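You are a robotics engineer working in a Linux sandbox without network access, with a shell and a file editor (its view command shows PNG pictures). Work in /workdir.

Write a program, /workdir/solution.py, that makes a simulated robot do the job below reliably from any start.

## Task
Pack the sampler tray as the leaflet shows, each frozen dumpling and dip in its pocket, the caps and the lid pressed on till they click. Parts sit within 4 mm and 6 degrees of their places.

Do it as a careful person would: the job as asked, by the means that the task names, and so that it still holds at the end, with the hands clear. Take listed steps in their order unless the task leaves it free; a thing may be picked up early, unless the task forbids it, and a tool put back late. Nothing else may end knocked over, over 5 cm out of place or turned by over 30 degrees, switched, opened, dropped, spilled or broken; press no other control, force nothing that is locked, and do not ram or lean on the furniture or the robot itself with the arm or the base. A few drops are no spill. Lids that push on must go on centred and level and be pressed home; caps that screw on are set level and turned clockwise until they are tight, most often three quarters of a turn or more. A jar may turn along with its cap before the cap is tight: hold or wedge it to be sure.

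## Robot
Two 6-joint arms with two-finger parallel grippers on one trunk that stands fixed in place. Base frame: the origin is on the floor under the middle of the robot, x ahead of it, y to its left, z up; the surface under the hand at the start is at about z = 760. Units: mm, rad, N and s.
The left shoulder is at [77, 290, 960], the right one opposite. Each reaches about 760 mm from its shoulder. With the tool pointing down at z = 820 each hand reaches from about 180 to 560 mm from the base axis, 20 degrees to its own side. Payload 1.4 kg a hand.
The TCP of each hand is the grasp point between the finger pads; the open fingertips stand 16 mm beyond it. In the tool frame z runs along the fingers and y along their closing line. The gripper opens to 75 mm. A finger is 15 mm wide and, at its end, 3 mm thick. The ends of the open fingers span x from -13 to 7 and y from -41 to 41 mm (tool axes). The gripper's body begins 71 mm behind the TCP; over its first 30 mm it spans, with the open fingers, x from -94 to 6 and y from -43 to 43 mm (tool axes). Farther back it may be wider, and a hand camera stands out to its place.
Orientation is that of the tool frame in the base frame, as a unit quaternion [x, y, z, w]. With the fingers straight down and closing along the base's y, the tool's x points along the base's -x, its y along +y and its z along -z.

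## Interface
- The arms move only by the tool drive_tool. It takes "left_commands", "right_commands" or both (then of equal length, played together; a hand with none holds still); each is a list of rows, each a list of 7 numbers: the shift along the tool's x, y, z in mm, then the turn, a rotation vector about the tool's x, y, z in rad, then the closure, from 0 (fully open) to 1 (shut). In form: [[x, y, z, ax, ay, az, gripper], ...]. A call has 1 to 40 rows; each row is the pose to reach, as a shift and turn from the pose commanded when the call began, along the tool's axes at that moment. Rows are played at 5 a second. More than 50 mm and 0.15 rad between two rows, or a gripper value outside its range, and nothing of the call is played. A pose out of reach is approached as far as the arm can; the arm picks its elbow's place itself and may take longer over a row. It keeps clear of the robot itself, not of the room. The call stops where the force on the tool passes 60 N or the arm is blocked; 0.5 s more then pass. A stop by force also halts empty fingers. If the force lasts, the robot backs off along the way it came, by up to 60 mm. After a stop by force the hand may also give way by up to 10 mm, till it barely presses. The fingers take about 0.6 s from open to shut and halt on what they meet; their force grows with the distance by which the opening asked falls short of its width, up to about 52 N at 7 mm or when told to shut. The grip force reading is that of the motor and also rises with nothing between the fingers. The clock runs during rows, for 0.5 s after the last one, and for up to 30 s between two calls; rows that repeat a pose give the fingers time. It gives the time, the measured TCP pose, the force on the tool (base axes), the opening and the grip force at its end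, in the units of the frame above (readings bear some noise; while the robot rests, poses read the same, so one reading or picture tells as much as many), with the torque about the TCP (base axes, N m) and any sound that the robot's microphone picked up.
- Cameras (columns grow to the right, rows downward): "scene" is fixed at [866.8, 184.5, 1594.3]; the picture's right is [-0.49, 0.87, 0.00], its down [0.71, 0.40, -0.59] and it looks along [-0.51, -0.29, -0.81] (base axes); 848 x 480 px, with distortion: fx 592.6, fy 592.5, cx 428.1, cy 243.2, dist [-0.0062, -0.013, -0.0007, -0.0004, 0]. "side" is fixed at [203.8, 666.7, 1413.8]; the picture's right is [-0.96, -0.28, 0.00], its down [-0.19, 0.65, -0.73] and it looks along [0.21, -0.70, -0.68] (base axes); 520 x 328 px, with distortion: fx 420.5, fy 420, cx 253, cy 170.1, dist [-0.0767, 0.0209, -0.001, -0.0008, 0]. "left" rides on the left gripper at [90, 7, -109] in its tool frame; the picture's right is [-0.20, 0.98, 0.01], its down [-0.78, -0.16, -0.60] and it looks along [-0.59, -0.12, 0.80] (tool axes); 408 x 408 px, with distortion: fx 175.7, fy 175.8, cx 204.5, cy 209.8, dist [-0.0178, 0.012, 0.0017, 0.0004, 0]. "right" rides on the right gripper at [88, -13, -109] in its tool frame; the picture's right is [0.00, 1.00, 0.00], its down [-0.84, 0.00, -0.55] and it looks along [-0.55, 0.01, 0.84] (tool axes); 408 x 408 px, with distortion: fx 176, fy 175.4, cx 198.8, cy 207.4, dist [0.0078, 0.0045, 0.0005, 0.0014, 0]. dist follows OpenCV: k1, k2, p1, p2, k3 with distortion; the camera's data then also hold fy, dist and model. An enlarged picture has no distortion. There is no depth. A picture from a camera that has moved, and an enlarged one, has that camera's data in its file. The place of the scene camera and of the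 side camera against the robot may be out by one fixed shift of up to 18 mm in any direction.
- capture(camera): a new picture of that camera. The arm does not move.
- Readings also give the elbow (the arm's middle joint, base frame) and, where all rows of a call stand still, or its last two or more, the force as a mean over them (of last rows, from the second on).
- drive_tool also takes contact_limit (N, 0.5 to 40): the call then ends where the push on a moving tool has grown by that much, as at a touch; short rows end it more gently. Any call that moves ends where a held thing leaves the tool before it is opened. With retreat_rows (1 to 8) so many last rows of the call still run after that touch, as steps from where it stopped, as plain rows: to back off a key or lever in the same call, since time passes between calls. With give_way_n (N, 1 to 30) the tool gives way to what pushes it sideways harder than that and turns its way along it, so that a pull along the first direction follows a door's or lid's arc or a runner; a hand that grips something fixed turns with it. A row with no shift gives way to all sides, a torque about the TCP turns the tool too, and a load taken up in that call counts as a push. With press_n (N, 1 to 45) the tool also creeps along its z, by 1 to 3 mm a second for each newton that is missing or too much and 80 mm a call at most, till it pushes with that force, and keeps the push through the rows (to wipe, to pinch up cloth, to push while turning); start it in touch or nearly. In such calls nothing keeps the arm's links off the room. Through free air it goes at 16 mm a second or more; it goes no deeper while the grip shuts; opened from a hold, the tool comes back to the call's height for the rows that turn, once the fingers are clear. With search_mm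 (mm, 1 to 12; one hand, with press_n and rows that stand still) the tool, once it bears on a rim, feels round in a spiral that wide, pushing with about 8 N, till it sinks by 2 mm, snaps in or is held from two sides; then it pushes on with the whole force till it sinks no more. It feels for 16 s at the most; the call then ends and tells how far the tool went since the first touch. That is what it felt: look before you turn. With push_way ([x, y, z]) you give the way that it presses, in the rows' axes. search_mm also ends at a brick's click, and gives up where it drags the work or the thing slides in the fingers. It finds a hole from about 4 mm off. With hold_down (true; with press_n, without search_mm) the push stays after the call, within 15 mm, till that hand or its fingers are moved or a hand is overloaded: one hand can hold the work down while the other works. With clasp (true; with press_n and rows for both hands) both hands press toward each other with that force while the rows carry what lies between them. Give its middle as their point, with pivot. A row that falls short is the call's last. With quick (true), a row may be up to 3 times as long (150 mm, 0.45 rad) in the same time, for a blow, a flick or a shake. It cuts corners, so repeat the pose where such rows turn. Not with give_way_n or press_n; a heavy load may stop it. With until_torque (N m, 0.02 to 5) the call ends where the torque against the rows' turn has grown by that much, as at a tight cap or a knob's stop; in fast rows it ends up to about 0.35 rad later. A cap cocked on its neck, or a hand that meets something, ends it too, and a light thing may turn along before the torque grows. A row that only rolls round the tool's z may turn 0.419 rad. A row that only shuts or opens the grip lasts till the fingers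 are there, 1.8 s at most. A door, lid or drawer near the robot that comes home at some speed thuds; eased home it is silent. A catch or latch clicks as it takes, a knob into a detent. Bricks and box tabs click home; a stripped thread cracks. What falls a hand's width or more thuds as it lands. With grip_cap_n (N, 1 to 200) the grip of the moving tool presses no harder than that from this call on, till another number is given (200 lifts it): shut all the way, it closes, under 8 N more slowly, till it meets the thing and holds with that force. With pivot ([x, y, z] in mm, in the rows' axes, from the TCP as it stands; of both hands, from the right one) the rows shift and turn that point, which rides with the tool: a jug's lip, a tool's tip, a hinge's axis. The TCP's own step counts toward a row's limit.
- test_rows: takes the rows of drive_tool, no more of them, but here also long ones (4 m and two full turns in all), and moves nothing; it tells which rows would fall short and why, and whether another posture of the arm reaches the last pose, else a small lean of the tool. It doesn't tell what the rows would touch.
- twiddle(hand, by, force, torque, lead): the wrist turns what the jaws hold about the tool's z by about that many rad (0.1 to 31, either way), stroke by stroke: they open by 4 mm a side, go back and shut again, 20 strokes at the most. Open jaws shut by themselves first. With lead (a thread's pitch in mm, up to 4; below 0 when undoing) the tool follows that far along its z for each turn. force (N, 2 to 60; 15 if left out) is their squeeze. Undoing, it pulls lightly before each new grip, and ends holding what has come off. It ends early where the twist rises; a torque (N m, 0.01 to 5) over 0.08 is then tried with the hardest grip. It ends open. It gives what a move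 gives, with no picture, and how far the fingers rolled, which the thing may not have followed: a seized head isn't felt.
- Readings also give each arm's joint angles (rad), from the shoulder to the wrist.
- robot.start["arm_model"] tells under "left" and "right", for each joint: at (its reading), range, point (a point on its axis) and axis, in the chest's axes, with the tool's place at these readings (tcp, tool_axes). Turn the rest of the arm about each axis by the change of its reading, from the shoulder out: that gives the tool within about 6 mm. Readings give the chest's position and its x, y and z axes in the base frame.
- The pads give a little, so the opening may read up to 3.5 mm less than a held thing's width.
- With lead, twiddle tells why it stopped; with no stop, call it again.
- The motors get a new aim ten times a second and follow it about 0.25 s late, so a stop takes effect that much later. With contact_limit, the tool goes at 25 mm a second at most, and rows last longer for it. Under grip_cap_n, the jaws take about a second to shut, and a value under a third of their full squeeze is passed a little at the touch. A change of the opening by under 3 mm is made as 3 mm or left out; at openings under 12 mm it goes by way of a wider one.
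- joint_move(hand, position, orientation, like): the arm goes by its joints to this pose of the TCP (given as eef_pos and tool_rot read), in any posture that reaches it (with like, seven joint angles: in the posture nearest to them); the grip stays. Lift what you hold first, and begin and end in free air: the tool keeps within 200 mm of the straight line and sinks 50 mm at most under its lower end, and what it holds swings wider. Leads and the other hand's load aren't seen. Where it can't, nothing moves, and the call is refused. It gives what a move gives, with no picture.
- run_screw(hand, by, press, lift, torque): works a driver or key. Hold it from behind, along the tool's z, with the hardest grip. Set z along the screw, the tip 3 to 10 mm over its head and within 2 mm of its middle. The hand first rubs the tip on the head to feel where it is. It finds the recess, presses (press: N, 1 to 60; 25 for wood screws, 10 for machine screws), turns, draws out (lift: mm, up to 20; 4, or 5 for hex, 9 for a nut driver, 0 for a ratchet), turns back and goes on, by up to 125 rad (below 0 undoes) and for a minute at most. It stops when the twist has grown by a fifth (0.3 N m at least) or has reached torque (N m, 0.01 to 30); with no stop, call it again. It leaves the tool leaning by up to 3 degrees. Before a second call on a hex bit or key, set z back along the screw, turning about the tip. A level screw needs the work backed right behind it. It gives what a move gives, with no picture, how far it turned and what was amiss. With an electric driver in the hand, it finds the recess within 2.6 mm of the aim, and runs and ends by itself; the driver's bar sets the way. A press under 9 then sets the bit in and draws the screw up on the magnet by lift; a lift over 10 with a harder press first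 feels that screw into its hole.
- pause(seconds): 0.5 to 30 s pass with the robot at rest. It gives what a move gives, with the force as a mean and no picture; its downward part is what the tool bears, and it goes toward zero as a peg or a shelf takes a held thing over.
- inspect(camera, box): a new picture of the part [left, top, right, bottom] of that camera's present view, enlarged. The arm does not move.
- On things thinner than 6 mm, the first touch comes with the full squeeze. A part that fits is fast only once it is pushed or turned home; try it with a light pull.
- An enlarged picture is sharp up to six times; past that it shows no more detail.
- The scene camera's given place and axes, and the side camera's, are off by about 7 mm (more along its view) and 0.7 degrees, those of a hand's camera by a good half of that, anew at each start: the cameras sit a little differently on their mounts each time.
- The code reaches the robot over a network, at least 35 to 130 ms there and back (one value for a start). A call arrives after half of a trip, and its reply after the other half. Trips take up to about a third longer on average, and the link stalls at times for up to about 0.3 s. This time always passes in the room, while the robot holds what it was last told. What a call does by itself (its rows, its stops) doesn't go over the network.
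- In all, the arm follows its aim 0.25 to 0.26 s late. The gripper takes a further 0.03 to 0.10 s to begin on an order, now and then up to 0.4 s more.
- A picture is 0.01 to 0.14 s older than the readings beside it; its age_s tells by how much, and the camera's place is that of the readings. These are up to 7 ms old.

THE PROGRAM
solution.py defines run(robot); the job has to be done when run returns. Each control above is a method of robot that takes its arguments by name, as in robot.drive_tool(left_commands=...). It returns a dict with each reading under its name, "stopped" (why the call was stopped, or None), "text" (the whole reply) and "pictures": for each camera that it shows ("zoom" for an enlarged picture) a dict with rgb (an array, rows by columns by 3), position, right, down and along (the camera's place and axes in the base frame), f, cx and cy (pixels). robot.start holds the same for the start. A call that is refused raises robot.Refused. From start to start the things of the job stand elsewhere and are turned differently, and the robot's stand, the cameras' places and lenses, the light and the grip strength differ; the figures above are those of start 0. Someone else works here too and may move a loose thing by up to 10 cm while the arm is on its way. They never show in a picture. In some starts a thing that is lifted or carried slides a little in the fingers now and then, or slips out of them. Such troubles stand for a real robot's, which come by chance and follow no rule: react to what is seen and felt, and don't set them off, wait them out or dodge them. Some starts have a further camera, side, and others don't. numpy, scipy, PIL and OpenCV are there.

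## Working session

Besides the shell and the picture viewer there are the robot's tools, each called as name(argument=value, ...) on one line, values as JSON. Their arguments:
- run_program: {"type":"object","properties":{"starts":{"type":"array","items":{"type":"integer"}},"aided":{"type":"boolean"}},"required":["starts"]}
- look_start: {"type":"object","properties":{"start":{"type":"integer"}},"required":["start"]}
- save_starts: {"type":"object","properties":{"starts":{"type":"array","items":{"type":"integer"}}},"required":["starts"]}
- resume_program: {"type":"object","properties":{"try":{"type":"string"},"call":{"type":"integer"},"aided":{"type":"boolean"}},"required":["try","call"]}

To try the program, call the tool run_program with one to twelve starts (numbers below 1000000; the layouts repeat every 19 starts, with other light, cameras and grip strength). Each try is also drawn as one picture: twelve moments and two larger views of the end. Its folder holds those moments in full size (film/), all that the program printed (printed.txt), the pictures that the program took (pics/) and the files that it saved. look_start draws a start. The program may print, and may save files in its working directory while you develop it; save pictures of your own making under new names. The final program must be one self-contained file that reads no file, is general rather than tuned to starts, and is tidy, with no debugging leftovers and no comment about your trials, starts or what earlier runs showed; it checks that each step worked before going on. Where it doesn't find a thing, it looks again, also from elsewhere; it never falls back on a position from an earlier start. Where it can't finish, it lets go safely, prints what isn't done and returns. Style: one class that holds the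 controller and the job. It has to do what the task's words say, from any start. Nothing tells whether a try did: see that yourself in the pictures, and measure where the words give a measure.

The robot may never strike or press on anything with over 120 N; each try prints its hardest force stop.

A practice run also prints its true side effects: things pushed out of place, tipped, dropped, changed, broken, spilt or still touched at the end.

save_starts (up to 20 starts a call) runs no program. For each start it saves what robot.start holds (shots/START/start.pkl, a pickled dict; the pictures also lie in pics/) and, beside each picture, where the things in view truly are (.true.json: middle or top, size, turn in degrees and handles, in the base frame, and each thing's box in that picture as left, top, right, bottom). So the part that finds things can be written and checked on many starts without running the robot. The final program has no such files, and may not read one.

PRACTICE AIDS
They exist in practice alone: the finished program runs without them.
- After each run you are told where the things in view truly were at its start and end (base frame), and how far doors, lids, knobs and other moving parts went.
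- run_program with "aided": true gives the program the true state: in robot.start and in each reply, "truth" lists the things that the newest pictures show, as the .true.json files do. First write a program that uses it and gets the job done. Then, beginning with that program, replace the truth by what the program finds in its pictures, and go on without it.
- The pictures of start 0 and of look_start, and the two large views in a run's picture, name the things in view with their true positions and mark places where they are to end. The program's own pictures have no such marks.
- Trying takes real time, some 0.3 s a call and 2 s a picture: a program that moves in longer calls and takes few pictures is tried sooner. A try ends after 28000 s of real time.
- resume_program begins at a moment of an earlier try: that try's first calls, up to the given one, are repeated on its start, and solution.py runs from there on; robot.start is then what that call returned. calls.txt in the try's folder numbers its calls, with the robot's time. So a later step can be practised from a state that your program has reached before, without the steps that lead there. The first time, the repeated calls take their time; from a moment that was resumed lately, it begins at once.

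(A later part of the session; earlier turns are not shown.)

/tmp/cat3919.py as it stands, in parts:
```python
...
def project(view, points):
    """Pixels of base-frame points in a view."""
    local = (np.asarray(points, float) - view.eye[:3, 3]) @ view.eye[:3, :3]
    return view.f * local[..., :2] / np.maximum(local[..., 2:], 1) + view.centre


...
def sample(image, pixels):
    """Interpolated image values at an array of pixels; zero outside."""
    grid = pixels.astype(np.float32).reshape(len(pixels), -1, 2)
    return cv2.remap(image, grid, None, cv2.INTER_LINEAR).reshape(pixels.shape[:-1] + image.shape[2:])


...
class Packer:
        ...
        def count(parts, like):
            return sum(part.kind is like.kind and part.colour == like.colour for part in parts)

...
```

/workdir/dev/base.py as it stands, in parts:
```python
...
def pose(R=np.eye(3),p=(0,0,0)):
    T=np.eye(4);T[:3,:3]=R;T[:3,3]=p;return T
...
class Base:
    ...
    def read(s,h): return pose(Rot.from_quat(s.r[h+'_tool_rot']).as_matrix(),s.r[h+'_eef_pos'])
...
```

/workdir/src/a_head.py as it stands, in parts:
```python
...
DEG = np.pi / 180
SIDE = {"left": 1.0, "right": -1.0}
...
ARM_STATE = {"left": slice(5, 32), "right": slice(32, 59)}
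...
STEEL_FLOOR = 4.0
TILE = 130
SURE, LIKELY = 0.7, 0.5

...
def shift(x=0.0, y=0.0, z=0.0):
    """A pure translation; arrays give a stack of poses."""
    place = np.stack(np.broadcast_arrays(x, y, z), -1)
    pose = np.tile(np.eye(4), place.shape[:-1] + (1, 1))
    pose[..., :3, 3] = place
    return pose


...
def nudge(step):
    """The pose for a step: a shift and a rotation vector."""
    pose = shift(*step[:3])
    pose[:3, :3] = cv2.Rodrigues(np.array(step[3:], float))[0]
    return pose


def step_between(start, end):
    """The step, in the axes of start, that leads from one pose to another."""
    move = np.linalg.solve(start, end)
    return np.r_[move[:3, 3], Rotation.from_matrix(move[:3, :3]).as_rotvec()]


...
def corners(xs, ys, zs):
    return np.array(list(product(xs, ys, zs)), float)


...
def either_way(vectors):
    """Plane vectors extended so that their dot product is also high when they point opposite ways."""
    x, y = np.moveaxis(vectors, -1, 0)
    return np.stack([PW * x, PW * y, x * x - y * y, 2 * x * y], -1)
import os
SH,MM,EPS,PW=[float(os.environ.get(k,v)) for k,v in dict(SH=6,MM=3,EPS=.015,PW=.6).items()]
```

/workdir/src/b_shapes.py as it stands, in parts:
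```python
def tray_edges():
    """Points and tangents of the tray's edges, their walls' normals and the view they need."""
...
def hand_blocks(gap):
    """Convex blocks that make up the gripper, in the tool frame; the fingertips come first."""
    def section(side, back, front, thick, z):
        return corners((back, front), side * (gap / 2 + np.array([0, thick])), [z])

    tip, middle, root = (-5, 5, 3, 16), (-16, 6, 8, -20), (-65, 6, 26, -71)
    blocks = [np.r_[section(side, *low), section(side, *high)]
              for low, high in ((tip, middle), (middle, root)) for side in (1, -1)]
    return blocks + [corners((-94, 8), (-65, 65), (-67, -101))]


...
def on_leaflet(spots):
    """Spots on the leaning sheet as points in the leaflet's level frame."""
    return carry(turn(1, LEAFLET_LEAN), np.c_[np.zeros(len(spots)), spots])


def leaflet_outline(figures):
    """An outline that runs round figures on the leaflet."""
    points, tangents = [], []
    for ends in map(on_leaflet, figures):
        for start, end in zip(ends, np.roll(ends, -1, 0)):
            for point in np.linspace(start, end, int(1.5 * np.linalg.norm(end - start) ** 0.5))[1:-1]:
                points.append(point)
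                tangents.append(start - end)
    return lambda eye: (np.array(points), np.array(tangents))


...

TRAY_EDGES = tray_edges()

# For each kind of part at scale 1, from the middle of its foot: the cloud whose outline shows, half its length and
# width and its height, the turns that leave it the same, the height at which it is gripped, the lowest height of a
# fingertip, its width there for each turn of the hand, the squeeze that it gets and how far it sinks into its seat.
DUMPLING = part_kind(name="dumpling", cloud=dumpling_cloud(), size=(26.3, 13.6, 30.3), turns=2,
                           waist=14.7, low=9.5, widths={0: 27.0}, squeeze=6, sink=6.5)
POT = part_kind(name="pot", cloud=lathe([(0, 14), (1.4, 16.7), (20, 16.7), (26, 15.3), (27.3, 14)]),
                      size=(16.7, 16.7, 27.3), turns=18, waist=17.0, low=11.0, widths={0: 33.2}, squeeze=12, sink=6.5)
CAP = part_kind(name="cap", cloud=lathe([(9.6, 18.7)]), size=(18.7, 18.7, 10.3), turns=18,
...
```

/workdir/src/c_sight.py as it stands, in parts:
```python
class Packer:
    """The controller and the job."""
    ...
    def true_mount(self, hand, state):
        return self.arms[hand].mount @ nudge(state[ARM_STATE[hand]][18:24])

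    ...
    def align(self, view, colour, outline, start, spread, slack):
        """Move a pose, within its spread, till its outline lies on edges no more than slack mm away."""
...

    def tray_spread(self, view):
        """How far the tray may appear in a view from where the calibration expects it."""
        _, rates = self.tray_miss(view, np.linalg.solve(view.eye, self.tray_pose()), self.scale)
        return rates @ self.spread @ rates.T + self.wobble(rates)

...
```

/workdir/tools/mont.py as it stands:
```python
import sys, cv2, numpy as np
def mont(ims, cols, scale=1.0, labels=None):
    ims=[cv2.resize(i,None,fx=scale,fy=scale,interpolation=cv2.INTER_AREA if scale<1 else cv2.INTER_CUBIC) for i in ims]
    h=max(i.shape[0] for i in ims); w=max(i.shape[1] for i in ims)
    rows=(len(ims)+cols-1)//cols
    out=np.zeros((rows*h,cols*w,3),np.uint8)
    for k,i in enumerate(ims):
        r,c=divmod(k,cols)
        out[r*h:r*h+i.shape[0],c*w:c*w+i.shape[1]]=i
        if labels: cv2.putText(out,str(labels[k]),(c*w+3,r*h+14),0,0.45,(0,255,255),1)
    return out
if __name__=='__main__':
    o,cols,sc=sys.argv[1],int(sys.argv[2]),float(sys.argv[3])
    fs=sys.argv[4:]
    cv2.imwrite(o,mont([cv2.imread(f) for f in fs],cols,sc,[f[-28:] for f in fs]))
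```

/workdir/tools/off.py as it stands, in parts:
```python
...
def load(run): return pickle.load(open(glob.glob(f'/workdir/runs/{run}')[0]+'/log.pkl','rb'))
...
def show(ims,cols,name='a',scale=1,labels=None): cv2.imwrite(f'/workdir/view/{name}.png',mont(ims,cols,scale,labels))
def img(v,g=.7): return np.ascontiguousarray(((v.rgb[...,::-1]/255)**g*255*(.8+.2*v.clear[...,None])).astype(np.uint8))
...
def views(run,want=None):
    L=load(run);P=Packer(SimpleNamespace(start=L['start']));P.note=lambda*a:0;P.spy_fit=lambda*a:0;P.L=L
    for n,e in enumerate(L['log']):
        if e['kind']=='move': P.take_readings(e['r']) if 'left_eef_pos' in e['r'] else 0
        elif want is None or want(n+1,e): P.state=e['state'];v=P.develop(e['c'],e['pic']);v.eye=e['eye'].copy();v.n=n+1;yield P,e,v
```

```bash
cd /workdir && cp -r src /tmp/src_v1 && python - <<'E'
import re
def sub(f,a,b,n=1):
    s=open('src/'+f).read();assert s.count(a)>=1,(f,a);open('src/'+f,'w').write(s.replace(a,b) if n==0 else s.replace(a,b,n))
sub('a_head.py','''    return np.stack([PW * x, PW * y, x * x - y * y, 2 * x * y], -1)
import os
SH,MM,EPS,PW=[float(os.environ.get(k,v)) for k,v in dict(SH=6,MM=3,EPS=.015,PW=.6).items()]
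''','''    return np.stack([0.6 * x, 0.6 * y, x * x - y * y, 2 * x * y], -1)
''')
sub('a_head.py','TILE = 130\n','')
sub('c_sight.py','(EPS if','(0.015 if');sub('c_sight.py','SH *','6 *');sub('c_sight.py','MM *','3 *')
sub('b_shapes.py','(-5, 5, 3, 16), (-16, 6, 8, -20), (-65, 6, 26, -71)','(-7, 5.5, 3, 16), (-28, 6, 7.6, -12), (-68, 6, 28, -71)')
sub('b_shapes.py','''def leaflet_outline(figures):
    """An outline that runs round figures on the leaflet."""
    points, tangents = [], []
    for ends in map(on_leaflet, figures):
        for start, end in zip(ends, np.roll(ends, -1, 0)):
            for point in np.linspace(start, end, int(1.5 * np.linalg.norm(end - start) ** 0.5))[1:-1]:
                points.append(point)
                tangents.append(start - end)
    return lambda eye: (np.array(points), np.array(tangents))
''','''def line_outline(lines):
    """An outline that runs along chains of corners and is the same from everywhere."""
    points, tangents = [], []
    for ends in lines:
        for start, end in zip(ends, ends[1:]):
            for point in np.linspace(start, end, 5 + int(1.2 * np.linalg.norm(end - start) ** 0.5))[1:-1]:
                points.append(point)
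                tangents.append(start - end)
    return lambda eye: (np.array(points), np.array(tangents))


def leaflet_outline(figures):
    return line_outline(on_leaflet(figure + figure[:1]) for figure in figures)
''')
sub('b_shapes.py','''TRAY_EDGES = tray_edges()
''','''TRAY_EDGES = tray_edges()

# The corners of an open finger's outline in its hand's camera, in the tool frame.
FINGER = np.array([(6, 51.8, -28), (6, 45.05, -11.85), (5.7, 40.2, 16), (4.85, 37.8, 16), (-7.3, 37.8, 15.8), (-29.9, 37.8, -15)])
FINGERS = [FINGER, FINGER[::-1] * (1, -1, 1)]

# The robot's plate and the feet of its arms, with the margin that it keeps from them: pose, half sizes and height.
ROBOT_BODY = [(shift(), (165, 450, 855))] + [(shift(60, 300 * side), (64, 60, 1000)) for side in SIDE.values()]
''')
sub('b_shapes.py','waist=14.7, low=9.5','waist=14.7, low=7.5')
sub('c_sight.py','return self.arms[hand].mount @ nudge(state[ARM_STATE[hand]][18:24])','return nudge(state[ARM_STATE[hand]][18:24]) @ self.arms[hand].mount')
sub('c_sight.py','''    def tray_spread(self, view):''','''    def fit_fingers(self, view, tool):
        """The best fit for the open fingers round the tool's expected pose."""
        spread = np.diag([4, 4, 4] + [0.4 * DEG] * 3) ** 2
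        view.clear[:] = 1
        return max((self.align(view, "grey", line_outline(FINGERS), tool @ shift(*step), spread, 6)
                    for step in corners((0, -7, 7), (0, -6, 6), [0])), key=lambda fit: fit.support)

    def tray_spread(self, view):''')
E
cat > tools/t_tip5.py <<'E'
from off import *
D=[SimpleNamespace(**d) for d in pickle.load(open('/tmp/tips.pkl','rb'))];P=Packer.__new__(Packer)
for i,v in enumerate(D):
    if v.gap<50: continue
    cal=v.eye;v.eye=v.nominal;f=P.fit_fingers(v,np.eye(4));m=np.linalg.solve(f.pose,v.nominal)
    print(v.run,v.hand,round(f.support,2),f.pose[:3,3],step_between(np.eye(4),cal@np.linalg.inv(m))/[1,1,1,DEG,DEG,DEG])
E
python tools/t_tip5.py
```

```text
20 left 0.96 [ 6.43 -1.    2.11] [-0.39 -0.5  -0.39  0.2  -0.28 -0.34]
20 left 1.0 [ 6.49 -1.04  1.97] [-0.34 -0.55 -0.54  0.17 -0.28 -0.41]
20 right 0.8 [ 5.37 -2.58 -2.28] [-0.31 -0.27 -0.78  0.06 -0.17  0.13]
20 right 0.97 [ 5.41 -2.55 -2.39] [-0.28 -0.24 -0.88  0.01 -0.19  0.15]
22 left 0.99 [-3.2  -0.55  2.97] [ 0.11  0.11 -0.53 -0.01 -0.08 -0.28]
22 left 1.0 [-3.17 -0.55  2.83] [ 0.14  0.11 -0.67  0.02 -0.08 -0.27]
22 right 0.79 [ 0.41 -0.77  4.59] [ 0.11 -0.04  0.5   0.2  -0.23 -0.26]
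22 right 0.97 [ 0.42 -0.72  4.48] [ 0.12  0.01  0.4   0.15 -0.21 -0.18]
24 left 0.95 [ 0.7  -7.67 -2.08] [ 1.3   0.19 -1.45 -0.21 -0.01 -0.29]
24 left 1.0 [ 0.63 -7.65 -2.01] [ 1.23  0.21 -1.37 -0.15 -0.03 -0.2 ]
24 right 0.99 [ 1.07 -4.1  -1.82] [ 0.36  0.35 -2.92 -0.13 -0.16  0.11]
24 right 1.0 [ 1.1  -4.07 -1.89] [ 0.4   0.37 -2.98 -0.13 -0.14  0.17]
26 left 0.97 [-2.83 -3.3  -2.68] [ 0.79  0.54 -2.77 -0.33 -0.07  0.17]
26 left 0.92 [-2.81 -3.32 -2.73] [ 0.8   0.52 -2.82 -0.28  0.05  0.19]
26 right 0.92 [2.07 1.01 0.53] [ 1.86 -0.22 -0.83  0.35  0.33  0.34]
26 right 0.92 [2.08 0.74 0.15] [ 1.86 -0.48 -1.22  0.28  0.08 -0.15]
27 left 0.99 [-4.63 -1.06  6.43] [-0.15 -0.28 -0.27  0.01 -0.11 -0.09]
27 left 0.97 [-4.65 -1.07  6.54] [-0.17 -0.3  -0.16 -0.01 -0.06 -0.09]
27 right 0.99 [ 1.95 -0.02  0.68] [-0.07 -0.09 -0.9   0.09 -0.02 -0.01]
27 right 0.95 [1.96 0.02 0.57] [-0.06 -0.06 -1.    0.13 -0.07  0.04]
28 left 0.99 [-2.21  0.92  0.38] [-0.32  0.44 -2.37  0.1  -0.21 -0.29]
28 left 0.92 [-2.2   0.95  0.26] [-0.31  0.47 -2.5   0.07 -0.2  -0.3 ]
28 right 0.96 [ 5.87  2.76 -3.99] [-0.77  0.08  0.53  0.   -0.05 -0.05]
28 right 0.94 [ 5.92  2.71 -4.15] [-0.71  0.03  0.38  0.03 -0.01 -0.03]
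29 left 0.97 [ 4.59  0.15 -3.72] [-0.25  0.2  -0.99  0.05 -0.17 -0.21]
29 left 1.0 [ 4.61  0.13 -3.83] [-0.24  0.18 -1.09 -0.   -0.19 -0.22]
29 right 0.75 [ 6.78 -2.88 -2.1 ] [-0.08 -0.98 -1.93  0.09 -0.15 -0.03]
29 right 0.92 [ 6.7  -3.01 -2.  ] [-0.17 -1.11 -1.83 -0.   -0.18 -0.22]
31 left 0.93 [ 5.47  0.13 -2.68] [ 0.68  0.28 -2.16 -0.07 -0.12 -0.2 ]
31 left 0.99 [ 5.5   0.09 -2.81] [ 0.72  0.24 -2.3  -0.06 -0.1  -0.2 ]
31 right 0.86 [ 1.31 -1.02 -1.59] [-0.84  0.24 -0.04  0.05 -0.03  0.07]
31 right 0.99 [ 1.4  -0.94 -1.91] [-0.75  0.32 -0.36  0.04 -0.08  0.21]
32 left 0.99 [ 3.8  -0.76 -0.07] [ 0.37  0.85 -2.56 -0.21 -0.09  0.18]
32 left 1.0 [ 3.78 -0.77 -0.06] [ 0.35  0.84 -2.55 -0.23 -0.06  0.21]
32 right 1.0 [-3.21  2.33  1.93] [ 0.28 -0.35 -2.05  0.12 -0.2   0.09]
32 right 0.95 [-3.22  2.31  1.88] [ 0.28 -0.37 -2.1   0.11 -0.19  0.11]
34 left 0.99 [-0.38  1.2  -4.28] [ 0.17  0.03 -2.03  0.07  0.02  0.26]
34 left 1.0 [-0.37  1.16 -4.31] [ 0.18 -0.   -2.06  0.05  0.03  0.26]
34 right 0.96 [ 4.04 -2.41 -3.89] [-0.23  0.42 -1.17  0.02 -0.01  0.34]
34 right 1.0 [ 3.97 -2.53 -3.82] [-0.3   0.3  -1.1  -0.05  0.04  0.09]
37 left 1.0 [-0.63 -2.78 -3.97] [ 0.55 -0.   -0.7   0.02  0.01  0.03]
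37 left 0.95 [-0.69 -2.78 -3.9 ] [ 0.49  0.   -0.62  0.02  0.03  0.04]
37 right 1.0 [-2.21  1.74 -5.91] [-0.11  0.48 -0.16 -0.24 -0.02  0.3 ]
37 right 0.93 [-2.16  1.72 -5.82] [-0.06  0.47 -0.07 -0.16  0.06  0.28]
```

```bash
cd /workdir && for r in 17 32 37; do echo == $r; grep -a -E "(survey|locate)_whited|locate white d" runs/012_start$r/notes.txt | awk -F'#' '$2+0<330' | cut -c1-150; done
```

```text
== 17
74 #51     survey_whitedumpling sup 0.57 shown 1.00 sur 0.3 [ 0.  -0.5  0.6  0.1  0.  -2.3] fit-true [ 111.7 -315.2    0.6] yaw 24 tilt 0
74 #51     survey_whitedumpling sup 0.60 shown 1.00 sur 0.6 [-0.8 -1.3  1.   0.  -0.1  3.8] fit-true [  98.3 -257.3    1. ] yaw 30 tilt 0
85 #59     survey_whitedumpling sup 0.57 shown 1.00 sur 0.4 [ 2.1  0.8  0.7  0.  -0.  -0.6] fit-true [  91.  -423.6    0.7] yaw -65 tilt 0
85 #59     survey_whitedumpling sup 0.58 shown 1.00 sur 0.4 [ 1.  -1.1 -1.2 -0.   0.1 -0.6] fit-true [  87.4 -386.8   -1.2] yaw -25 tilt 0
90 #63     survey_whitedumpling sup 0.67 shown 1.00 sur 0.4 [-0.9  0.1 -0.2 -0.  -0.  -3.9] fit-true [  84.3 -192.5   -0.2] yaw 22 tilt 0
93 #65     survey_whitedumpling sup 0.58 shown 1.00 sur 0.4 [-1.3  0.8  0.9 -0.   0.   0.6] fit-true [  38.4 -219.4    0.9] yaw -3 tilt 0
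112 #79     survey_whitedumpling sup 0.60 shown 1.00 sur 0.9 [ 0.4  0.1 -2.4 -0.   0.1 -3.3] fit-true [ 191.5 -218.6   -2.4] yaw 42 tilt 0
116 #81     survey_whitedumpling sup 0.57 shown 1.00 sur 0.9 [-0.6  2.3  2.4 -0.  -0.3 -1.6] fit-true [ 333.8 -282.     2.4] yaw 33 tilt 0
116 #81     survey_whitedumpling sup 0.60 shown 1.00 sur 0.4 [ 1.7  0.3  0.7  0.  -0.1  2.1] fit-true [ 389.2 -265.5    0.7] yaw 27 tilt 0
119 #83     survey_whitedumpling sup 0.78 shown 0.77 sur 0.6 [-0.3  0.9 -0.2 -0.  -0.  -6.2] fit-true [ 309.2 -320.7   -0.2] yaw 89 tilt 0
123 #85     locate_whitedumpling sup 0.72 shown 1.00 sur 0.3 [-0.7 -0.6  0.1 -0.1 -0.1 -3.7] fit-true [ 309.7 -321.4    0.1] yaw 85 tilt 0
125 #87     locate_whitedumpling sup 0.53 shown 1.00 sur 1.1 [ 2.7 -3.2 -4.7 -0.1 -0.  -2.2] fit-true [ 312.7 -318.3   -4.7] yaw 87 tilt 0
125 #87     survey_whitedumpling sup 0.65 shown 1.00 sur 0.6 [-2.9  0.9  0.8  0.  -0.2 -3. ] fit-true [ 386.5 -360.1    0.8] yaw 22 tilt 0
125 #87     survey_whitedumpling sup 0.60 shown 0.70 sur 0.9 [ 0.6  0.1 -0.1 -0.   0.1 -8.4] fit-true [ 337.3 -276.9   -0.1] yaw 57 tilt 0
128 #89     survey_whitedumpling sup 0.73 shown 1.00 sur 0.8 [-1.6  1.4 -1.4 -0.3 -0.   5. ] fit-true [ 396.5 -440.9   -1.4] yaw -70 tilt 0
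131 #91     locate_whitedumpling sup 0.60 shown 1.00 sur 2.2 [ 3.8  7.5  5.4  1.4 -0.4  8. ] fit-true [ 388.2 -439.2    5.3] yaw -62 tilt 0
131 #91     survey_whitedumpling sup 0.63 shown 1.00 sur 0.6 [ 0.9 -1.5 -0.7  0.  -0.  -5.8] fit-true [ 368.9 -408.    -0.7] yaw 89 tilt 0
131 #91     survey_whitedumpling sup 0.65 shown 1.00 sur 0.3 [-1.  -0.7 -0.1  0.  -0.1  2.7] fit-true [ 382.9 -432.3   -0.1] yaw 48 tilt 0
131 #91     survey_whitedumpling sup 0.67 shown 1.00 sur 0.4 [-0.6  0.  -1.2 -0.  -0.   2.1] fit-true [ 359.9 -468.2   -1.2] yaw -33 tilt 0
150 #103     survey_whitedumpling sup 0.60 shown 1.00 sur 0.2 [ 0.9  1.3 -0.2  0.1 -0.  -0.6] fit-true [-118.2 -229.    -0.2] yaw 15 tilt 0
158 #106     survey_whitedumpling sup 0.82 shown 1.00 sur 2.2 [-0.2 -2.5 -6.4 -0.1  0.2  3.4] fit-true [ 0.9  2.3 -6.4] yaw -1 tilt 0
160 #108     locate_whitedumpling sup 0.85 shown 1.00 sur 1.4 [-3.1  2.9 -6.  -0.4  0.3 -0.3] fit-true [-2.8  0.2 -6. ] yaw -1 tilt 0
163 #110     locate_whitedumpling sup 0.88 shown 1.00 sur 0.8 [-1.5 -0.5 -3.4 -0.2 -0.3 -0.9] fit-true [ 0.9  0.7 -3.4] yaw -2 tilt 0
163 #110 locate white dumpling [290.04 238.41   0.92]
175 #120     survey_whitedumpling sup 0.58 shown 1.00 sur 0.4 [-0.2  1.1  0.3 -0.1 -0.  -3.2] fit-true [133.  -17.9   0.3] yaw -88 tilt 0
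183 #126     survey_whitedumpling sup 0.82 shown 1.00 sur 1.1 [-1.2 -0.6 -3.2 -0.1  0.   1.5] fit-true [-4.5  4.2 -3.2] yaw 4 tilt 0
186 #128     locate_whitedumpling sup 0.83 shown 1.00 sur 2.0 [-1.7  2.2 -9.  -0.   0.6 -4.8] fit-true [-5.4  1.6 -9. ] yaw -1 tilt 0
188 #130     locate_whitedumpling sup 0.85 shown 1.00 sur 1.1 [-3.2 -0.4 -4.4 -0.1 -0.5 -3.5] fit-true [-2.5  1.7 -4.4] yaw -0 tilt 0
188 #130 locate white dumpling [387.27 351.33  -1.31]
188 #130     survey_whitedumpling sup 0.57 shown 1.00 sur 0.9 [-0.5 -1.8 -2.8 -0.1 -0.  -2.6] fit-true [-7.6  3.2 -2.8] yaw -8 tilt 0
188 #130     survey_whitedumpling sup 0.60 shown 1.00 sur 0.4 [0.3 1.1 0.5 0.  0.  2.8] fit-true [128.2 -17.4   0.5] yaw -72 tilt 0
188 #130     survey_whitedumpling sup 0.56 shown 0.75 sur 0.3 [ 0.3  1.2  0.7  0.   0.  -0.4] fit-true [ 91.8 -61.    0.7] yaw 42 tilt 0
196 #136     survey_whitedumpling sup 0.77 shown 1.00 sur 0.8 [ 2.  -1.5 -2.3 -0.  -0.1 -0.9] fit-true [-4.   1.7 -2.3] yaw -6 tilt 0
198 #138     locate_whitedumpling sup 0.83 shown 1.00 sur 1.5 [-0.  -2.5 -3.3  0.2 -1.2  5.1] fit-true [-3.5  4.2 -3.2] yaw -1 tilt 0
201 #140     locate_whitedumpling sup 0.88 shown 1.00 sur 1.2 [-2.  -0.4 -2.6 -0.1 -1.   6.5] fit-true [-1.9  1.7 -2.6] yaw 1 tilt 0
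201 #140 locate white dumpling [349.29 260.17  -0.36]
201 #140     survey_whitedumpling sup 0.65 shown 1.00 sur 0.7 [ 0.9 -0.6 -1.7 -0.  -0.  -3.5] fit-true [-3.9 -0.5 -1.7] yaw 2 tilt 0
201 #140     survey_whitedumpling sup 0.63 shown 1.00 sur 0.4 [-1.4 -1.5 -1.   0.1 -0.   0.2] fit-true [-46.9  14.5  -1. ] yaw 62 tilt 0
== 32
76 #51     survey_whitedumpling sup 0.62 shown 1.00 sur 0.3 [-1.9  0.8 -0.3  0.   0.  -0.5] fit-true [ 191.5 -164.6   -0.3] yaw -68 tilt 0
76 #51     survey_whitedumpling sup 0.57 shown 1.00 sur 0.4 [ 2.   0.8  0.6 -0.  -0.  -2.7] fit-true [ 132.2 -276.     0.6] yaw -71 tilt 0
76 #51     survey_whitedumpling sup 0.65 shown 1.00 sur 0.4 [-0.6  0.6  1.   0.1 -0.1  2.6] fit-true [ 139.8 -218.6    1. ] yaw -65 tilt 0
76 #51     survey_whitedumpling sup 0.70 shown 1.00 sur 0.2 [ 1.  -0.6 -0.5  0.   0.   0.6] fit-true [ 183.9 -223.6   -0.5] yaw -67 tilt 0
85 #59     survey_whitedumpling sup 0.75 shown 1.00 sur 0.3 [-1.1 -1.  -0.3  0.1  0.  -2. ] fit-true [ 148.  -338.5   -0.3] yaw 60 tilt 0
88 #61     locate_whitedumpling sup 0.50 shown 1.00 sur 1.4 [-0.1  9.2  6.8  0.1 -0.1  7.6] fit-true [ 143.6 -330.5    6.8] yaw 68 tilt 0
92 #65     survey_whitedumpling sup 0.57 shown 1.00 sur 0.4 [-1.4 -0.9 -0.6 -0.1 -0.   2. ] fit-true [ 100.8 -150.8   -0.6] yaw -36 tilt 0
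92 #65     survey_whitedumpling sup 0.67 shown 1.00 sur 0.3 [ 1.4 -0.2 -0.8 -0.1 -0.1  0.5] fit-true [ 140.3 -157.9   -0.8] yaw -38 tilt 0
96 #67     survey_whitedumpling sup 0.63 shown 1.00 sur 0.5 [ 0.8 -2.8 -0.9 -0.1 -0.1  1.7] fit-true [328.3 -61.3  -0.9] yaw -46 tilt 0
96 #67     survey_whitedumpling sup 0.65 shown 1.00 sur 0.7 [-1.5  0.1 -1.8 -0.1  0.3  1.3] fit-true [306.4 -60.2  -1.8] yaw 73 tilt 0
96 #67     survey_whitedumpling sup 0.57 shown 1.00 sur 0.3 [-0.1 -0.4 -0.2  0.1  0.  -2.7] fit-true [274.9 -48.2  -0.2] yaw 79 tilt 0
96 #67     survey_whitedumpling sup 0.57 shown 1.00 sur 0.1 [ 0.2 -1.1 -0.2 -0.  -0.   0. ] fit-true [ 328.3 -100.1   -0.2] yaw -48 tilt 0
96 #67     survey_whitedumpling sup 0.58 shown 1.00 sur 0.6 [ 2.  -0.8 -0.9  0.   0.2  4.4] fit-true [330.4 -29.8  -0.9] yaw -74 tilt 0
100 #69     survey_whitedumpling sup 0.60 shown 1.00 sur 0.3 [ 0.1 -0.8  0.4  0.  -0.  -2.9] fit-true [ -81.9 -103.7    0.4] yaw -51 tilt 0
113 #79     survey_whitedumpling sup 0.57 shown 1.00 sur 0.8 [ 0.4  1.   1.9  0.  -0.1 -4.4] fit-true [  -2.2 -342.4    1.9] yaw 58 tilt 0
137 #97     survey_whitedumpling sup 0.57 shown 1.00 sur 0.4 [ 0.3  1.5  0.  -0.   0.   3.2] fit-true [ -97.3 -160.5    0. ] yaw -55 tilt 0
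144 #100     survey_whitedumpling sup 0.95 shown 1.00 sur 1.1 [ 1.3 -1.  -3.2 -0.  -0.  -2.9] fit-true [-2.7  0.7 -3.2] yaw -1 tilt 0
146 #102     locate_whitedumpling sup 0.83 shown 1.00 sur 1.2 [ 1.5  1.4 -3.7 -0.2 -0.9 -1.9] fit-true [-4.7  0.4 -3.7] yaw -3 tilt 0
149 #104     locate_whitedumpling sup 0.83 shown 1.00 sur 0.8 [-0.6 -0.9 -3.6  0.1  0.1 -0.1] fit-true [-1.7  1.1 -3.6] yaw -1 tilt 0
149 #104 locate white dumpling [333.72 196.2    1.22]
149 #104     survey_whitedumpling sup 0.87 shown 1.00 sur 1.4 [-0.1 -2.  -4.1  0.1  0.2 -3.4] fit-true [-2.1  1.9 -4.1] yaw 1 tilt 0
152 #106     locate_whitedumpling sup 0.80 shown 1.00 sur 1.5 [-4.1 -1.2 -6.4 -0.   0.7 -0.7] fit-true [-5.7 -0.4 -6.3] yaw -0 tilt 0
155 #108     locate_whitedumpling sup 0.72 shown 1.00 sur 0.9 [-0.   1.5 -4.6  0.1 -0.1  0.3] fit-true [-2.6  3.3 -4.6] yaw 1 tilt 0
155 #108 locate white dumpling [339.54 281.4    2.6 ]
158 #110     survey_whitedumpling sup 0.57 shown 1.00 sur 0.7 [ 2.4  1.5 -0.2  0.   0.   6. ] fit-true [131.4  -1.5  -0.2] yaw 60 tilt 0
181 #128     survey_whitedumpling sup 0.57 shown 1.00 sur 0.2 [-0.7 -0.6 -0.3  0.  -0.  -1.3] fit-true [256.2 -33.4  -0.3] yaw 73 tilt 0
181 #128     survey_whitedumpling sup 0.58 shown 1.00 sur 0.2 [ 0.4 -1.  -0.2  0.  -0.  -2. ] fit-true [295.3  10.4  -0.2] yaw -80 tilt 0
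181 #128     survey_whitedumpling sup 0.57 shown 1.00 sur 1.1 [-0.6 -1.7 -2.5 -0.  -0.4 -5.9] fit-true [303.5 -31.2  -2.5] yaw -4 tilt 0
181 #128     survey_whitedumpling sup 0.62 shown 1.00 sur 0.8 [-0.3 -1.2 -1.5 -0.  -0.1  5.7] fit-true [295.4  -7.6  -1.5] yaw -62 tilt 0
183 #130     survey_whitedumpling sup 0.60 shown 1.00 sur 0.4 [ 1.6 -0.3 -0.4 -0.1  0.  -3.5] fit-true [265.2  43.6  -0.4] yaw 81 tilt 0
183 #130     survey_whitedumpling sup 0.63 shown 1.00 sur 0.3 [ 0.5 -0.9 -0.1 -0.   0.   2.2] fit-true [259.1   3.5  -0.1] yaw -54 tilt 0
193 #138     survey_whitedumpling sup 0.82 shown 1.00 sur 0.1 [ 0.5  0.  -0.2 -0.1  0.  -0.3] fit-true [-6.8  3.1 -0.2] yaw 1 tilt 0
195 #140     locate_whitedumpling sup 0.78 shown 1.00 sur 0.8 [-0.6 -0.4 -1.1  0.6  0.4 -0.6] fit-true [-7.4  2.7 -1.1] yaw 0 tilt 0
198 #142     locate_whitedumpling sup 0.82 shown 1.00 sur 0.7 [ 4.1  0.3 -3.4  0.1  0.  -0.5] fit-true [-2.7  3.3 -3.4] yaw 0 tilt 0
198 #142 locate white dumpling [321.87 351.18   2.71]
== 37
84 #59     survey_whitedumpling sup 0.58 shown 1.00 sur 0.4 [ 0.5 -1.1  1.1  0.  -0.   1.3] fit-true [ -26.  -191.     1.1] yaw 11 tilt 0
84 #59     survey_whitedumpling sup 0.57 shown 1.00 sur 0.2 [ 0.6  0.4  0.3  0.  -0.   0.6] fit-true [ -71.  -109.     0.3] yaw -65 tilt 0
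84 #59     survey_whitedumpling sup 0.60 shown 1.00 sur 0.3 [ 1.8 -0.8  0.2  0.   0.1 -1.4] fit-true [-100.4 -226.3    0.2] yaw -47 tilt 0
86 #61     survey_whitedumpling sup 0.58 shown 1.00 sur 1.1 [ 1.9  3.5  2.  -0.   0.1 -7.9] fit-true [ -76.9 -195.7    2. ] yaw 32 tilt 0
99 #69     survey_whitedumpling sup 0.62 shown 1.00 sur 0.3 [-0.1  0.3  0.3 -0.  -0.1  2.4] fit-true [  55.  -174.7    0.3] yaw 16 tilt 0
99 #69     survey_whitedumpling sup 0.62 shown 1.00 sur 0.6 [-3.2  3.   0.6  0.  -0.1  1.2] fit-true [  74.9 -164.4    0.6] yaw 85 tilt 0
99 #69     survey_whitedumpling sup 0.73 shown 1.00 sur 0.5 [ 1.4  0.1 -1.  -0.   0.3  1.6] fit-true [  93.2 -119.6   -1. ] yaw 36 tilt 0
101 #71     locate_whitedumpling sup 0.63 shown 1.00 sur 1.4 [ 2.5 -3.7 -2.8 -0.   1.1  5.2] fit-true [  96.3 -122.7   -2.8] yaw 41 tilt 0
101 #71     survey_whitedumpling sup 0.62 shown 1.00 sur 0.4 [-1.  -0.3 -0.7 -0.  -0.1 -2.4] fit-true [  39.1 -133.8   -0.7] yaw -78 tilt 0
112 #79     survey_whitedumpling sup 0.58 shown 1.00 sur 0.3 [ 0.1  1.4  0.4 -0.   0.   2.6] fit-true [  82.2 -128.2    0.4] yaw -83 tilt 0
112 #79     survey_whitedumpling sup 0.63 shown 1.00 sur 0.6 [ 2.5 -2.2 -1.1  0.   0.2  1.5] fit-true [110.7 -36.   -1.1] yaw 75 tilt 0
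118 #83     survey_whitedumpling sup 0.57 shown 1.00 sur 0.6 [ 1.3 -1.7 -1.4 -0.1  0.2 -1.6] fit-true [10.1  7.6 -1.4] yaw -5 tilt 0
168 #117     survey_whitedumpling sup 0.65 shown 1.00 sur 0.5 [ 0.4 -0.3  1.4  0.1  0.   1.4] fit-true [-165.1 -484.6    1.4] yaw 81 tilt 0
168 #117     survey_whitedumpling sup 0.67 shown 1.00 sur 1.0 [ 1.3  0.7 -0.6 -0.  -0.  -9.3] fit-true [-113.7 -521.9   -0.6] yaw 11 tilt 0
168 #117     survey_whitedumpling sup 0.65 shown 1.00 sur 0.7 [-0.5  0.3 -0.1 -0.  -0.1  6.7] fit-true [-113.8 -483.8   -0.1] yaw 77 tilt 0
171 #119     survey_whitedumpling sup 0.57 shown 1.00 sur 0.6 [-0.5  0.2  1.7  0.  -0.  -2.1] fit-true [-154.9 -483.3    1.7] yaw 22 tilt 0
171 #119     survey_whitedumpling sup 0.68 shown 1.00 sur 0.6 [ 2.6  1.5  0.5  0.  -0.  -4.3] fit-true [ -70.  -516.8    0.5] yaw -40 tilt 0
171 #119     survey_whitedumpling sup 0.57 shown 1.00 sur 0.7 [ 1.7 -0.1  1.9  0.   0.   0.8] fit-true [-163.9 -463.8    1.9] yaw 5 tilt 0
179 #125     survey_whitedumpling sup 0.62 shown 1.00 sur 0.5 [ 1.   0.4 -1.3  0.1  0.1  0.5] fit-true [ 159.4 -351.1   -1.3] yaw -85 tilt 0
179 #125     survey_whitedumpling sup 0.62 shown 1.00 sur 0.8 [ 2.6  0.6 -2.  -0.1 -0.1  3.2] fit-true [ 195. -372.   -2.] yaw -53 tilt 0
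179 #125     survey_whitedumpling sup 0.62 shown 1.00 sur 0.3 [-1.5 -0.1  0.4  0.   0.1  1.7] fit-true [ 146.9 -309.8    0.4] yaw 46 tilt 0
184 #127     survey_whitedumpling sup 0.67 shown 1.00 sur 0.8 [-3.5  0.4  2.1 -0.  -0.1 -0.2] fit-true [ 160.5 -156.5    2.1] yaw 84 tilt 0
187 #129     survey_whitedumpling sup 0.75 shown 1.00 sur 0.9 [ 0.2 -2.3 -0.2 -0.1  0.2  8.2] fit-true [ 191.7 -369.1   -0.2] yaw -48 tilt 0
191 #131     locate_whitedumpling sup 0.67 shown 1.00 sur 1.0 [ 6.3 10.1  2.2  0.5 -0.6  8.6] fit-true [ 180.1 -366.2    2.1] yaw -39 tilt 0
191 #131     survey_whitedumpling sup 0.60 shown 1.00 sur 0.7 [ 1.9  0.5  0.2 -0.   0.  -6.2] fit-true [ 235.7 -489.3    0.2] yaw 18 tilt 0
191 #131     survey_whitedumpling sup 0.63 shown 1.00 sur 0.6 [ 2.3 -0.2 -1.4  0.   0.1 -2.3] fit-true [ 155.3 -421.2   -1.4] yaw -78 tilt 0
191 #131     survey_whitedumpling sup 0.68 shown 1.00 sur 0.3 [-0.   0.6  0.5  0.   0.  -2.8] fit-true [ 146.2 -493.     0.5] yaw -69 tilt 0
191 #131     survey_whitedumpling sup 0.57 shown 1.00 sur 0.6 [-0.7 -0.8  0.8 -0.1 -0.2  4.8] fit-true [ 138.3 -406.9    0.8] yaw 39 tilt 0
195 #133     survey_whitedumpling sup 0.58 shown 1.00 sur 0.8 [ 2.2 -0.8 -1.8 -0.  -0.1 -5.2] fit-true [  92.4 -636.9   -1.8] yaw -81 tilt 0
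195 #133     survey_whitedumpling sup 0.57 shown 1.00 sur 0.3 [ 0.8 -0.4 -0.6 -0.   0.   1.9] fit-true [  95.  -598.7   -0.6] yaw -84 tilt 0
198 #135     survey_whitedumpling sup 0.58 shown 1.00 sur 0.7 [-0.8  0.  -2.1  0.   0.   1.1] fit-true [-155.1 -530.1   -2.1] yaw 55 tilt 0
200 #137     survey_whitedumpling sup 0.65 shown 1.00 sur 0.7 [-2.  -1.  -1.8  0.  -0.   1.7] fit-true [-180.  -563.3   -1.8] yaw 52 tilt 0
200 #137     survey_whitedumpling sup 0.58 shown 1.00 sur 0.6 [ 0.9 -0.4 -1.6 -0.   0.1  1.8] fit-true [-155.2 -550.1   -1.6] yaw 56 tilt 0
208 #143     survey_whitedumpling sup 0.57 shown 1.00 sur 0.4 [ 1.3 -0.5  0.2 -0.   0.1 -3.3] fit-true [  21.5 -707.3    0.2] yaw -49 tilt 0
211 #145     survey_whitedumpling sup 0.65 shown 1.00 sur 0.5 [-1.8 -0.4 -0.1 -0.1  0.1 -3.9] fit-true [ 173.7 -568.2   -0.1] yaw 30 tilt 0
211 #145     survey_whitedumpling sup 0.63 shown 1.00 sur 0.7 [-0.6  0.8 -2.  -0.   0.  -0.1] fit-true [ 211.7 -629.3   -2. ] yaw 24 tilt 0
218 #147     survey_whitedumpling sup 0.68 shown 1.00 sur 0.7 [-0.  -0.7  0.1  0.  -0.  -6.8] fit-true [156.    2.4   0.1] yaw -10 tilt 0
218 #147     survey_whitedumpling sup 0.58 shown 1.00 sur 0.6 [ 0.6 -2.  -1.5  0.   0.2 -2.1] fit-true [185.4  12.3  -1.5] yaw -35 tilt 0
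218 #147     survey_whitedumpling sup 0.70 shown 0.72 sur 0.3 [-0.6 -0.2 -0.1 -0.   0.1  2.4] fit-true [147.2 -16.8  -0.1] yaw -21 tilt 0
236 #158     survey_whitedumpling sup 0.57 shown 1.00 sur 0.2 [-0.9  0.3 -0.6 -0.  -0.  -0.7] fit-true [-173.2  131.1   -0.6] yaw -11 tilt 0
244 #164     survey_whitedumpling sup 0.57 shown 1.00 sur 0.3 [-0.4  1.3 -0.2  0.   0.  -2.8] fit-true [ 56.6 154.7  -0.2] yaw -56 tilt 0
248 #166     survey_whitedumpling sup 0.57 shown 1.00 sur 0.7 [ 1.1  1.4  1.1  0.1  0.4 -3.4] fit-true [165.8  64.4   1.1] yaw -66 tilt 0
253 #168     survey_whitedumpling sup 0.57 shown 1.00 sur 0.4 [ 2.  -2.  -0.3  0.   0.1 -0.9] fit-true [ 84.9 153.   -0.3] yaw -64 tilt 0
253 #168     survey_whitedumpling sup 0.57 shown 1.00 sur 0.7 [-0.9  0.9 -1.9 -0.  -0.   1.3] fit-true [ 75.8 188.2  -1.9] yaw -72 tilt 0
260 #172     survey_whitedumpling sup 0.62 shown 1.00 sur 0.3 [ 0.1  1.4 -0.8 -0.   0.   0.4] fit-true [-22.  278.4  -0.8] yaw -53 tilt 0
260 #172     survey_whitedumpling sup 0.60 shown 1.00 sur 0.5 [-1.   1.3  0.1 -0.  -0.  -5.1] fit-true [ 43.5 300.4   0.1] yaw -58 tilt 0
262 #174     survey_whitedumpling sup 0.57 shown 1.00 sur 0.6 [-1.1  0.1  1.3  0.  -0.   3.9] fit-true [-107.2  267.     1.3] yaw -19 tilt 0
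281 #187     survey_whitedumpling sup 0.58 shown 1.00 sur 0.4 [-3.   1.1  0.  -0.  -0.   0.3] fit-true [ -35.4 -189.3    0. ] yaw -30 tilt 0
281 #187     survey_whitedumpling sup 0.63 shown 1.00 sur 0.4 [-1.3  0.6 -0.9  0.   0.   1.4] fit-true [ -75.1 -205.6   -0.9] yaw -19 tilt 0
284 #189     survey_whitedumpling sup 0.60 shown 1.00 sur 0.9 [-2.9 -0.9 -2.1 -0.   0.   3.8] fit-true [-242.1 -198.2   -2.1] yaw 14 tilt 0
290 #193     survey_whitedumpling sup 0.63 shown 1.00 sur 0.4 [-0.3 -0.8  1.1  0.   0.   1.7] fit-true [ -58.  -220.8    1.1] yaw -54 tilt 0
293 #195     survey_whitedumpling sup 0.58 shown 1.00 sur 0.8 [-2.1 -1.6  1.7  0.  -0.1  4.7] fit-true [ -9.7 -77.8   1.7] yaw -85 tilt 0
295 #197     survey_whitedumpling sup 0.60 shown 1.00 sur 0.8 [ 0.8 -0.1 -0.1 -0.   0.   7.6] fit-true [  42.2 -135.6   -0.1] yaw -58 tilt 0
312 #209     survey_whitedumpling sup 0.62 shown 1.00 sur 0.4 [-0.8 -0.4  0.6  0.   0.   3.2] fit-true [-102.  -512.1    0.6] yaw 7 tilt 0
312 #209     survey_whitedumpling sup 0.63 shown 1.00 sur 0.3 [ 0.1  0.2 -0.4 -0.1 -0.   3. ] fit-true [ -65.3 -543.6   -0.4] yaw -43 tilt 0
315 #211     survey_whitedumpling sup 0.58 shown 1.00 sur 0.5 [-0.5 -0.7 -1.4  0.  -0.  -1. ] fit-true [-151.9 -516.4   -1.4] yaw 13 tilt 0
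315 #211     survey_whitedumpling sup 0.68 shown 1.00 sur 0.4 [-0.6  0.2  1.1 -0.   0.  -2.1] fit-true [-121.2 -507.8    1.1] yaw 58 tilt 0
326 #217     survey_whitedumpling sup 0.65 shown 1.00 sur 0.5 [ 1.2  0.4 -1.2  0.   0.   3. ] fit-true [-174.7 -551.1   -1.2] yaw -87 tilt 0
326 #217     survey_whitedumpling sup 0.62 shown 1.00 sur 0.2 [ 0.4 -0.1 -0.5 -0.  -0.  -1. ] fit-true [-180.2 -449.3   -0.5] yaw -81 tilt 0
336 #225     survey_whitedumpling sup 0.70 shown 1.00 sur 0.4 [-0.8 -0.3  0.1  0.1  0.  -4.2] fit-true [ 117.3 -425.8    0.1] yaw -70 tilt 0
336 #225     survey_whitedumpling sup 0.67 shown 1.00 sur 0.6 [-1.4  3.4  1.   0.  -0.1 -2.9] fit-true [ 145.2 -489.3    1. ] yaw -79 tilt 0
336 #225     survey_whitedumpling sup 0.58 shown 1.00 sur 0.6 [-2.2  2.4  0.3 -0.1 -0.1  3.9] fit-true [ 154.  -423.6    0.3] yaw -72 tilt 0
338 #227     survey_whitedumpling sup 0.63 shown 1.00 sur 0.7 [-1.3  3.8  0.7 -0.1 -0.   3.7] fit-true [ 154.9 -421.7    0.7] yaw 88 tilt 0
338 #227     survey_whitedumpling sup 0.58 shown 1.00 sur 0.8 [ 0.5 -0.6 -2.  -0.   0.2 -3.7] fit-true [ 119.6 -345.5   -2. ] yaw 80 tilt 0
338 #227     survey_whitedumpling sup 0.60 shown 1.00 sur 0.4 [ 0.2 -0.9 -1.  -0.   0.   0.7] fit-true [ 140.6 -315.4   -1. ] yaw -85 tilt 0
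343 #231     survey_whitedumpling sup 0.58 shown 1.00 sur 0.7 [ 0.9 -0.5 -1.3  0.  -0.  -5.3] fit-true [ 86.3 -62.4  -1.3] yaw 29 tilt 0
343 #231     survey_whitedumpling sup 0.77 shown 1.00 sur 0.6 [ 2.3 -1.4 -1.3 -0.   0.2  1. ] fit-true [ 99.1 -87.5  -1.3] yaw 55 tilt 0
346 #233     locate_whitedumpling sup 0.43 shown 1.00 sur 0.7 [ -4.6 -10.4   1.9  -0.    0.3  19.2] fit-true [100.6 -98.8   1.9] yaw 74 tilt 0
349 #235     survey_whitedumpling sup 0.72 shown 1.00 sur 0.6 [-0.9  0.2 -1.6 -0.1 -0.1 -1.4] fit-true [ 6.4 -0.6 -1.6] yaw -7 tilt 0
351 #237     locate_whitedumpling sup 0.90 shown 1.00 sur 0.7 [ 7.   1.5  1.1 -0.2 -0.4  7.3] fit-true [-0.4  1.7  1.1] yaw -0 tilt 0
354 #239     locate_whitedumpling sup 0.98 shown 1.00 sur 1.0 [ 6.1  2.   2.3 -0.8 -0.3  7.4] fit-true [0.2 0.8 2.4] yaw -0 tilt 0
354 #239 locate white dumpling [502.09  41.79   5.94]
354 #239     survey_whitedumpling sup 0.77 shown 1.00 sur 0.2 [-0.6  0.  -0.3 -0.1 -0.   0.7] fit-true [ 2.3  0.9 -0.3] yaw 1 tilt 0
357 #241     locate_whitedumpling sup 0.90 shown 1.00 sur 0.6 [ 1.4  1.   2.  -0.3 -0.  -1.3] fit-true [1.2 2.3 2. ] yaw -1 tilt 0
359 #243     locate_whitedumpling sup 0.95 shown 1.00 sur 0.6 [ 0.1  3.   1.6  0.1  0.4 -0.6] fit-true [-0.7  1.   1.6] yaw 0 tilt 0
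359 #243 locate white dumpling [421.15  64.41   5.98]
376 #254     survey_whitedumpling sup 0.72 shown 1.00 sur 0.3 [ 1.7  0.3  0.7  0.1 -0.  -0.4] fit-true [-0.3  3.9  0.7] yaw -3 tilt 0
378 #256     locate_whitedumpling sup 0.92 shown 1.00 sur 1.0 [-1.9  3.9 -3.6 -0.6 -0.3  2.3] fit-true [-4.6  5.  -3.6] yaw -1 tilt 0
380 #258     locate_whitedumpling sup 0.97 shown 1.00 sur 1.0 [-1.2  1.7 -4.2  0.  -0.1  3.6] fit-true [-2.4  4.1 -4.2] yaw 0 tilt 0
380 #258 locate white dumpling [521.32 165.99   1.04]
395 #263     survey_whitedumpling sup 0.85 shown 1.00 sur 0.9 [ 1.8  0.4 -2.6 -0.1 -0.1 -0.1] fit-true [ 2.6  2.5 -2.6] yaw -1 tilt 0
397 #265     locate_whitedumpling sup 0.72 shown 1.00 sur 0.7 [-0.4  2.1  0.3 -0.6 -0.2  0.5] fit-true [0.4 2.1 0.3] yaw -1 tilt 0
400 #267     locate_whitedumpling sup 0.93 shown 1.00 sur 0.5 [-1.5  2.7 -0.5  0.  -0.5  1.4] fit-true [-0.1  1.  -0.6] yaw 0 tilt 0
400 #267 locate white dumpling [436.92  37.83   3.28]
400 #267     survey_whitedumpling sup 0.82 shown 1.00 sur 0.7 [-1.5 -0.5 -1.1 -0.  -0.2  5.4] fit-true [ 3.2  3.4 -1.1] yaw -1 tilt 0
435 #293     survey_whitedumpling sup 0.78 shown 1.00 sur 0.8 [-0.3 -0.1 -2.5 -0.1  0.1  0.9] fit-true [-3.   3.  -2.5] yaw -2 tilt 0
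438 #295     locate_whitedumpling sup 0.97 shown 1.00 sur 1.0 [ 0.8  2.5 -3.9 -0.3 -0.4  1. ] fit-true [-4.4  5.2 -3.9] yaw -1 tilt 0
440 #297     locate_whitedumpling sup 0.97 shown 1.00 sur 0.8 [ 2.2 -0.2 -3.6  0.1 -0.2  2.6] fit-true [-1.4  4.5 -3.6] yaw 0 tilt 0
440 #297 locate white dumpling [520.48 165.47   0.04]
```

```bash
cd /workdir && cat > tools/t_w2.py <<'E'
from off import *
ims=[];lab=[]
run='012_start37';T=[t for t in load(run)['start']['truth'] if 'white dumpling' in t['name']]
for P,e,v in views(run,lambda n,e:50<n<236 and any(f['who']=='survey' for f in e['fits'])):
    X=np.array([t['centre'] for t in T])
    if sample(v.clear,project(v,X)).max()>.99: ims.append(img(v,.9));lab.append('%d %s %s'%(v.n,v.hand,v.eye[:3,3].round()))
print(len(ims));show(ims[:12],4,'b',labels=lab)
E
python tools/t_w2.py
```

```text
11
```

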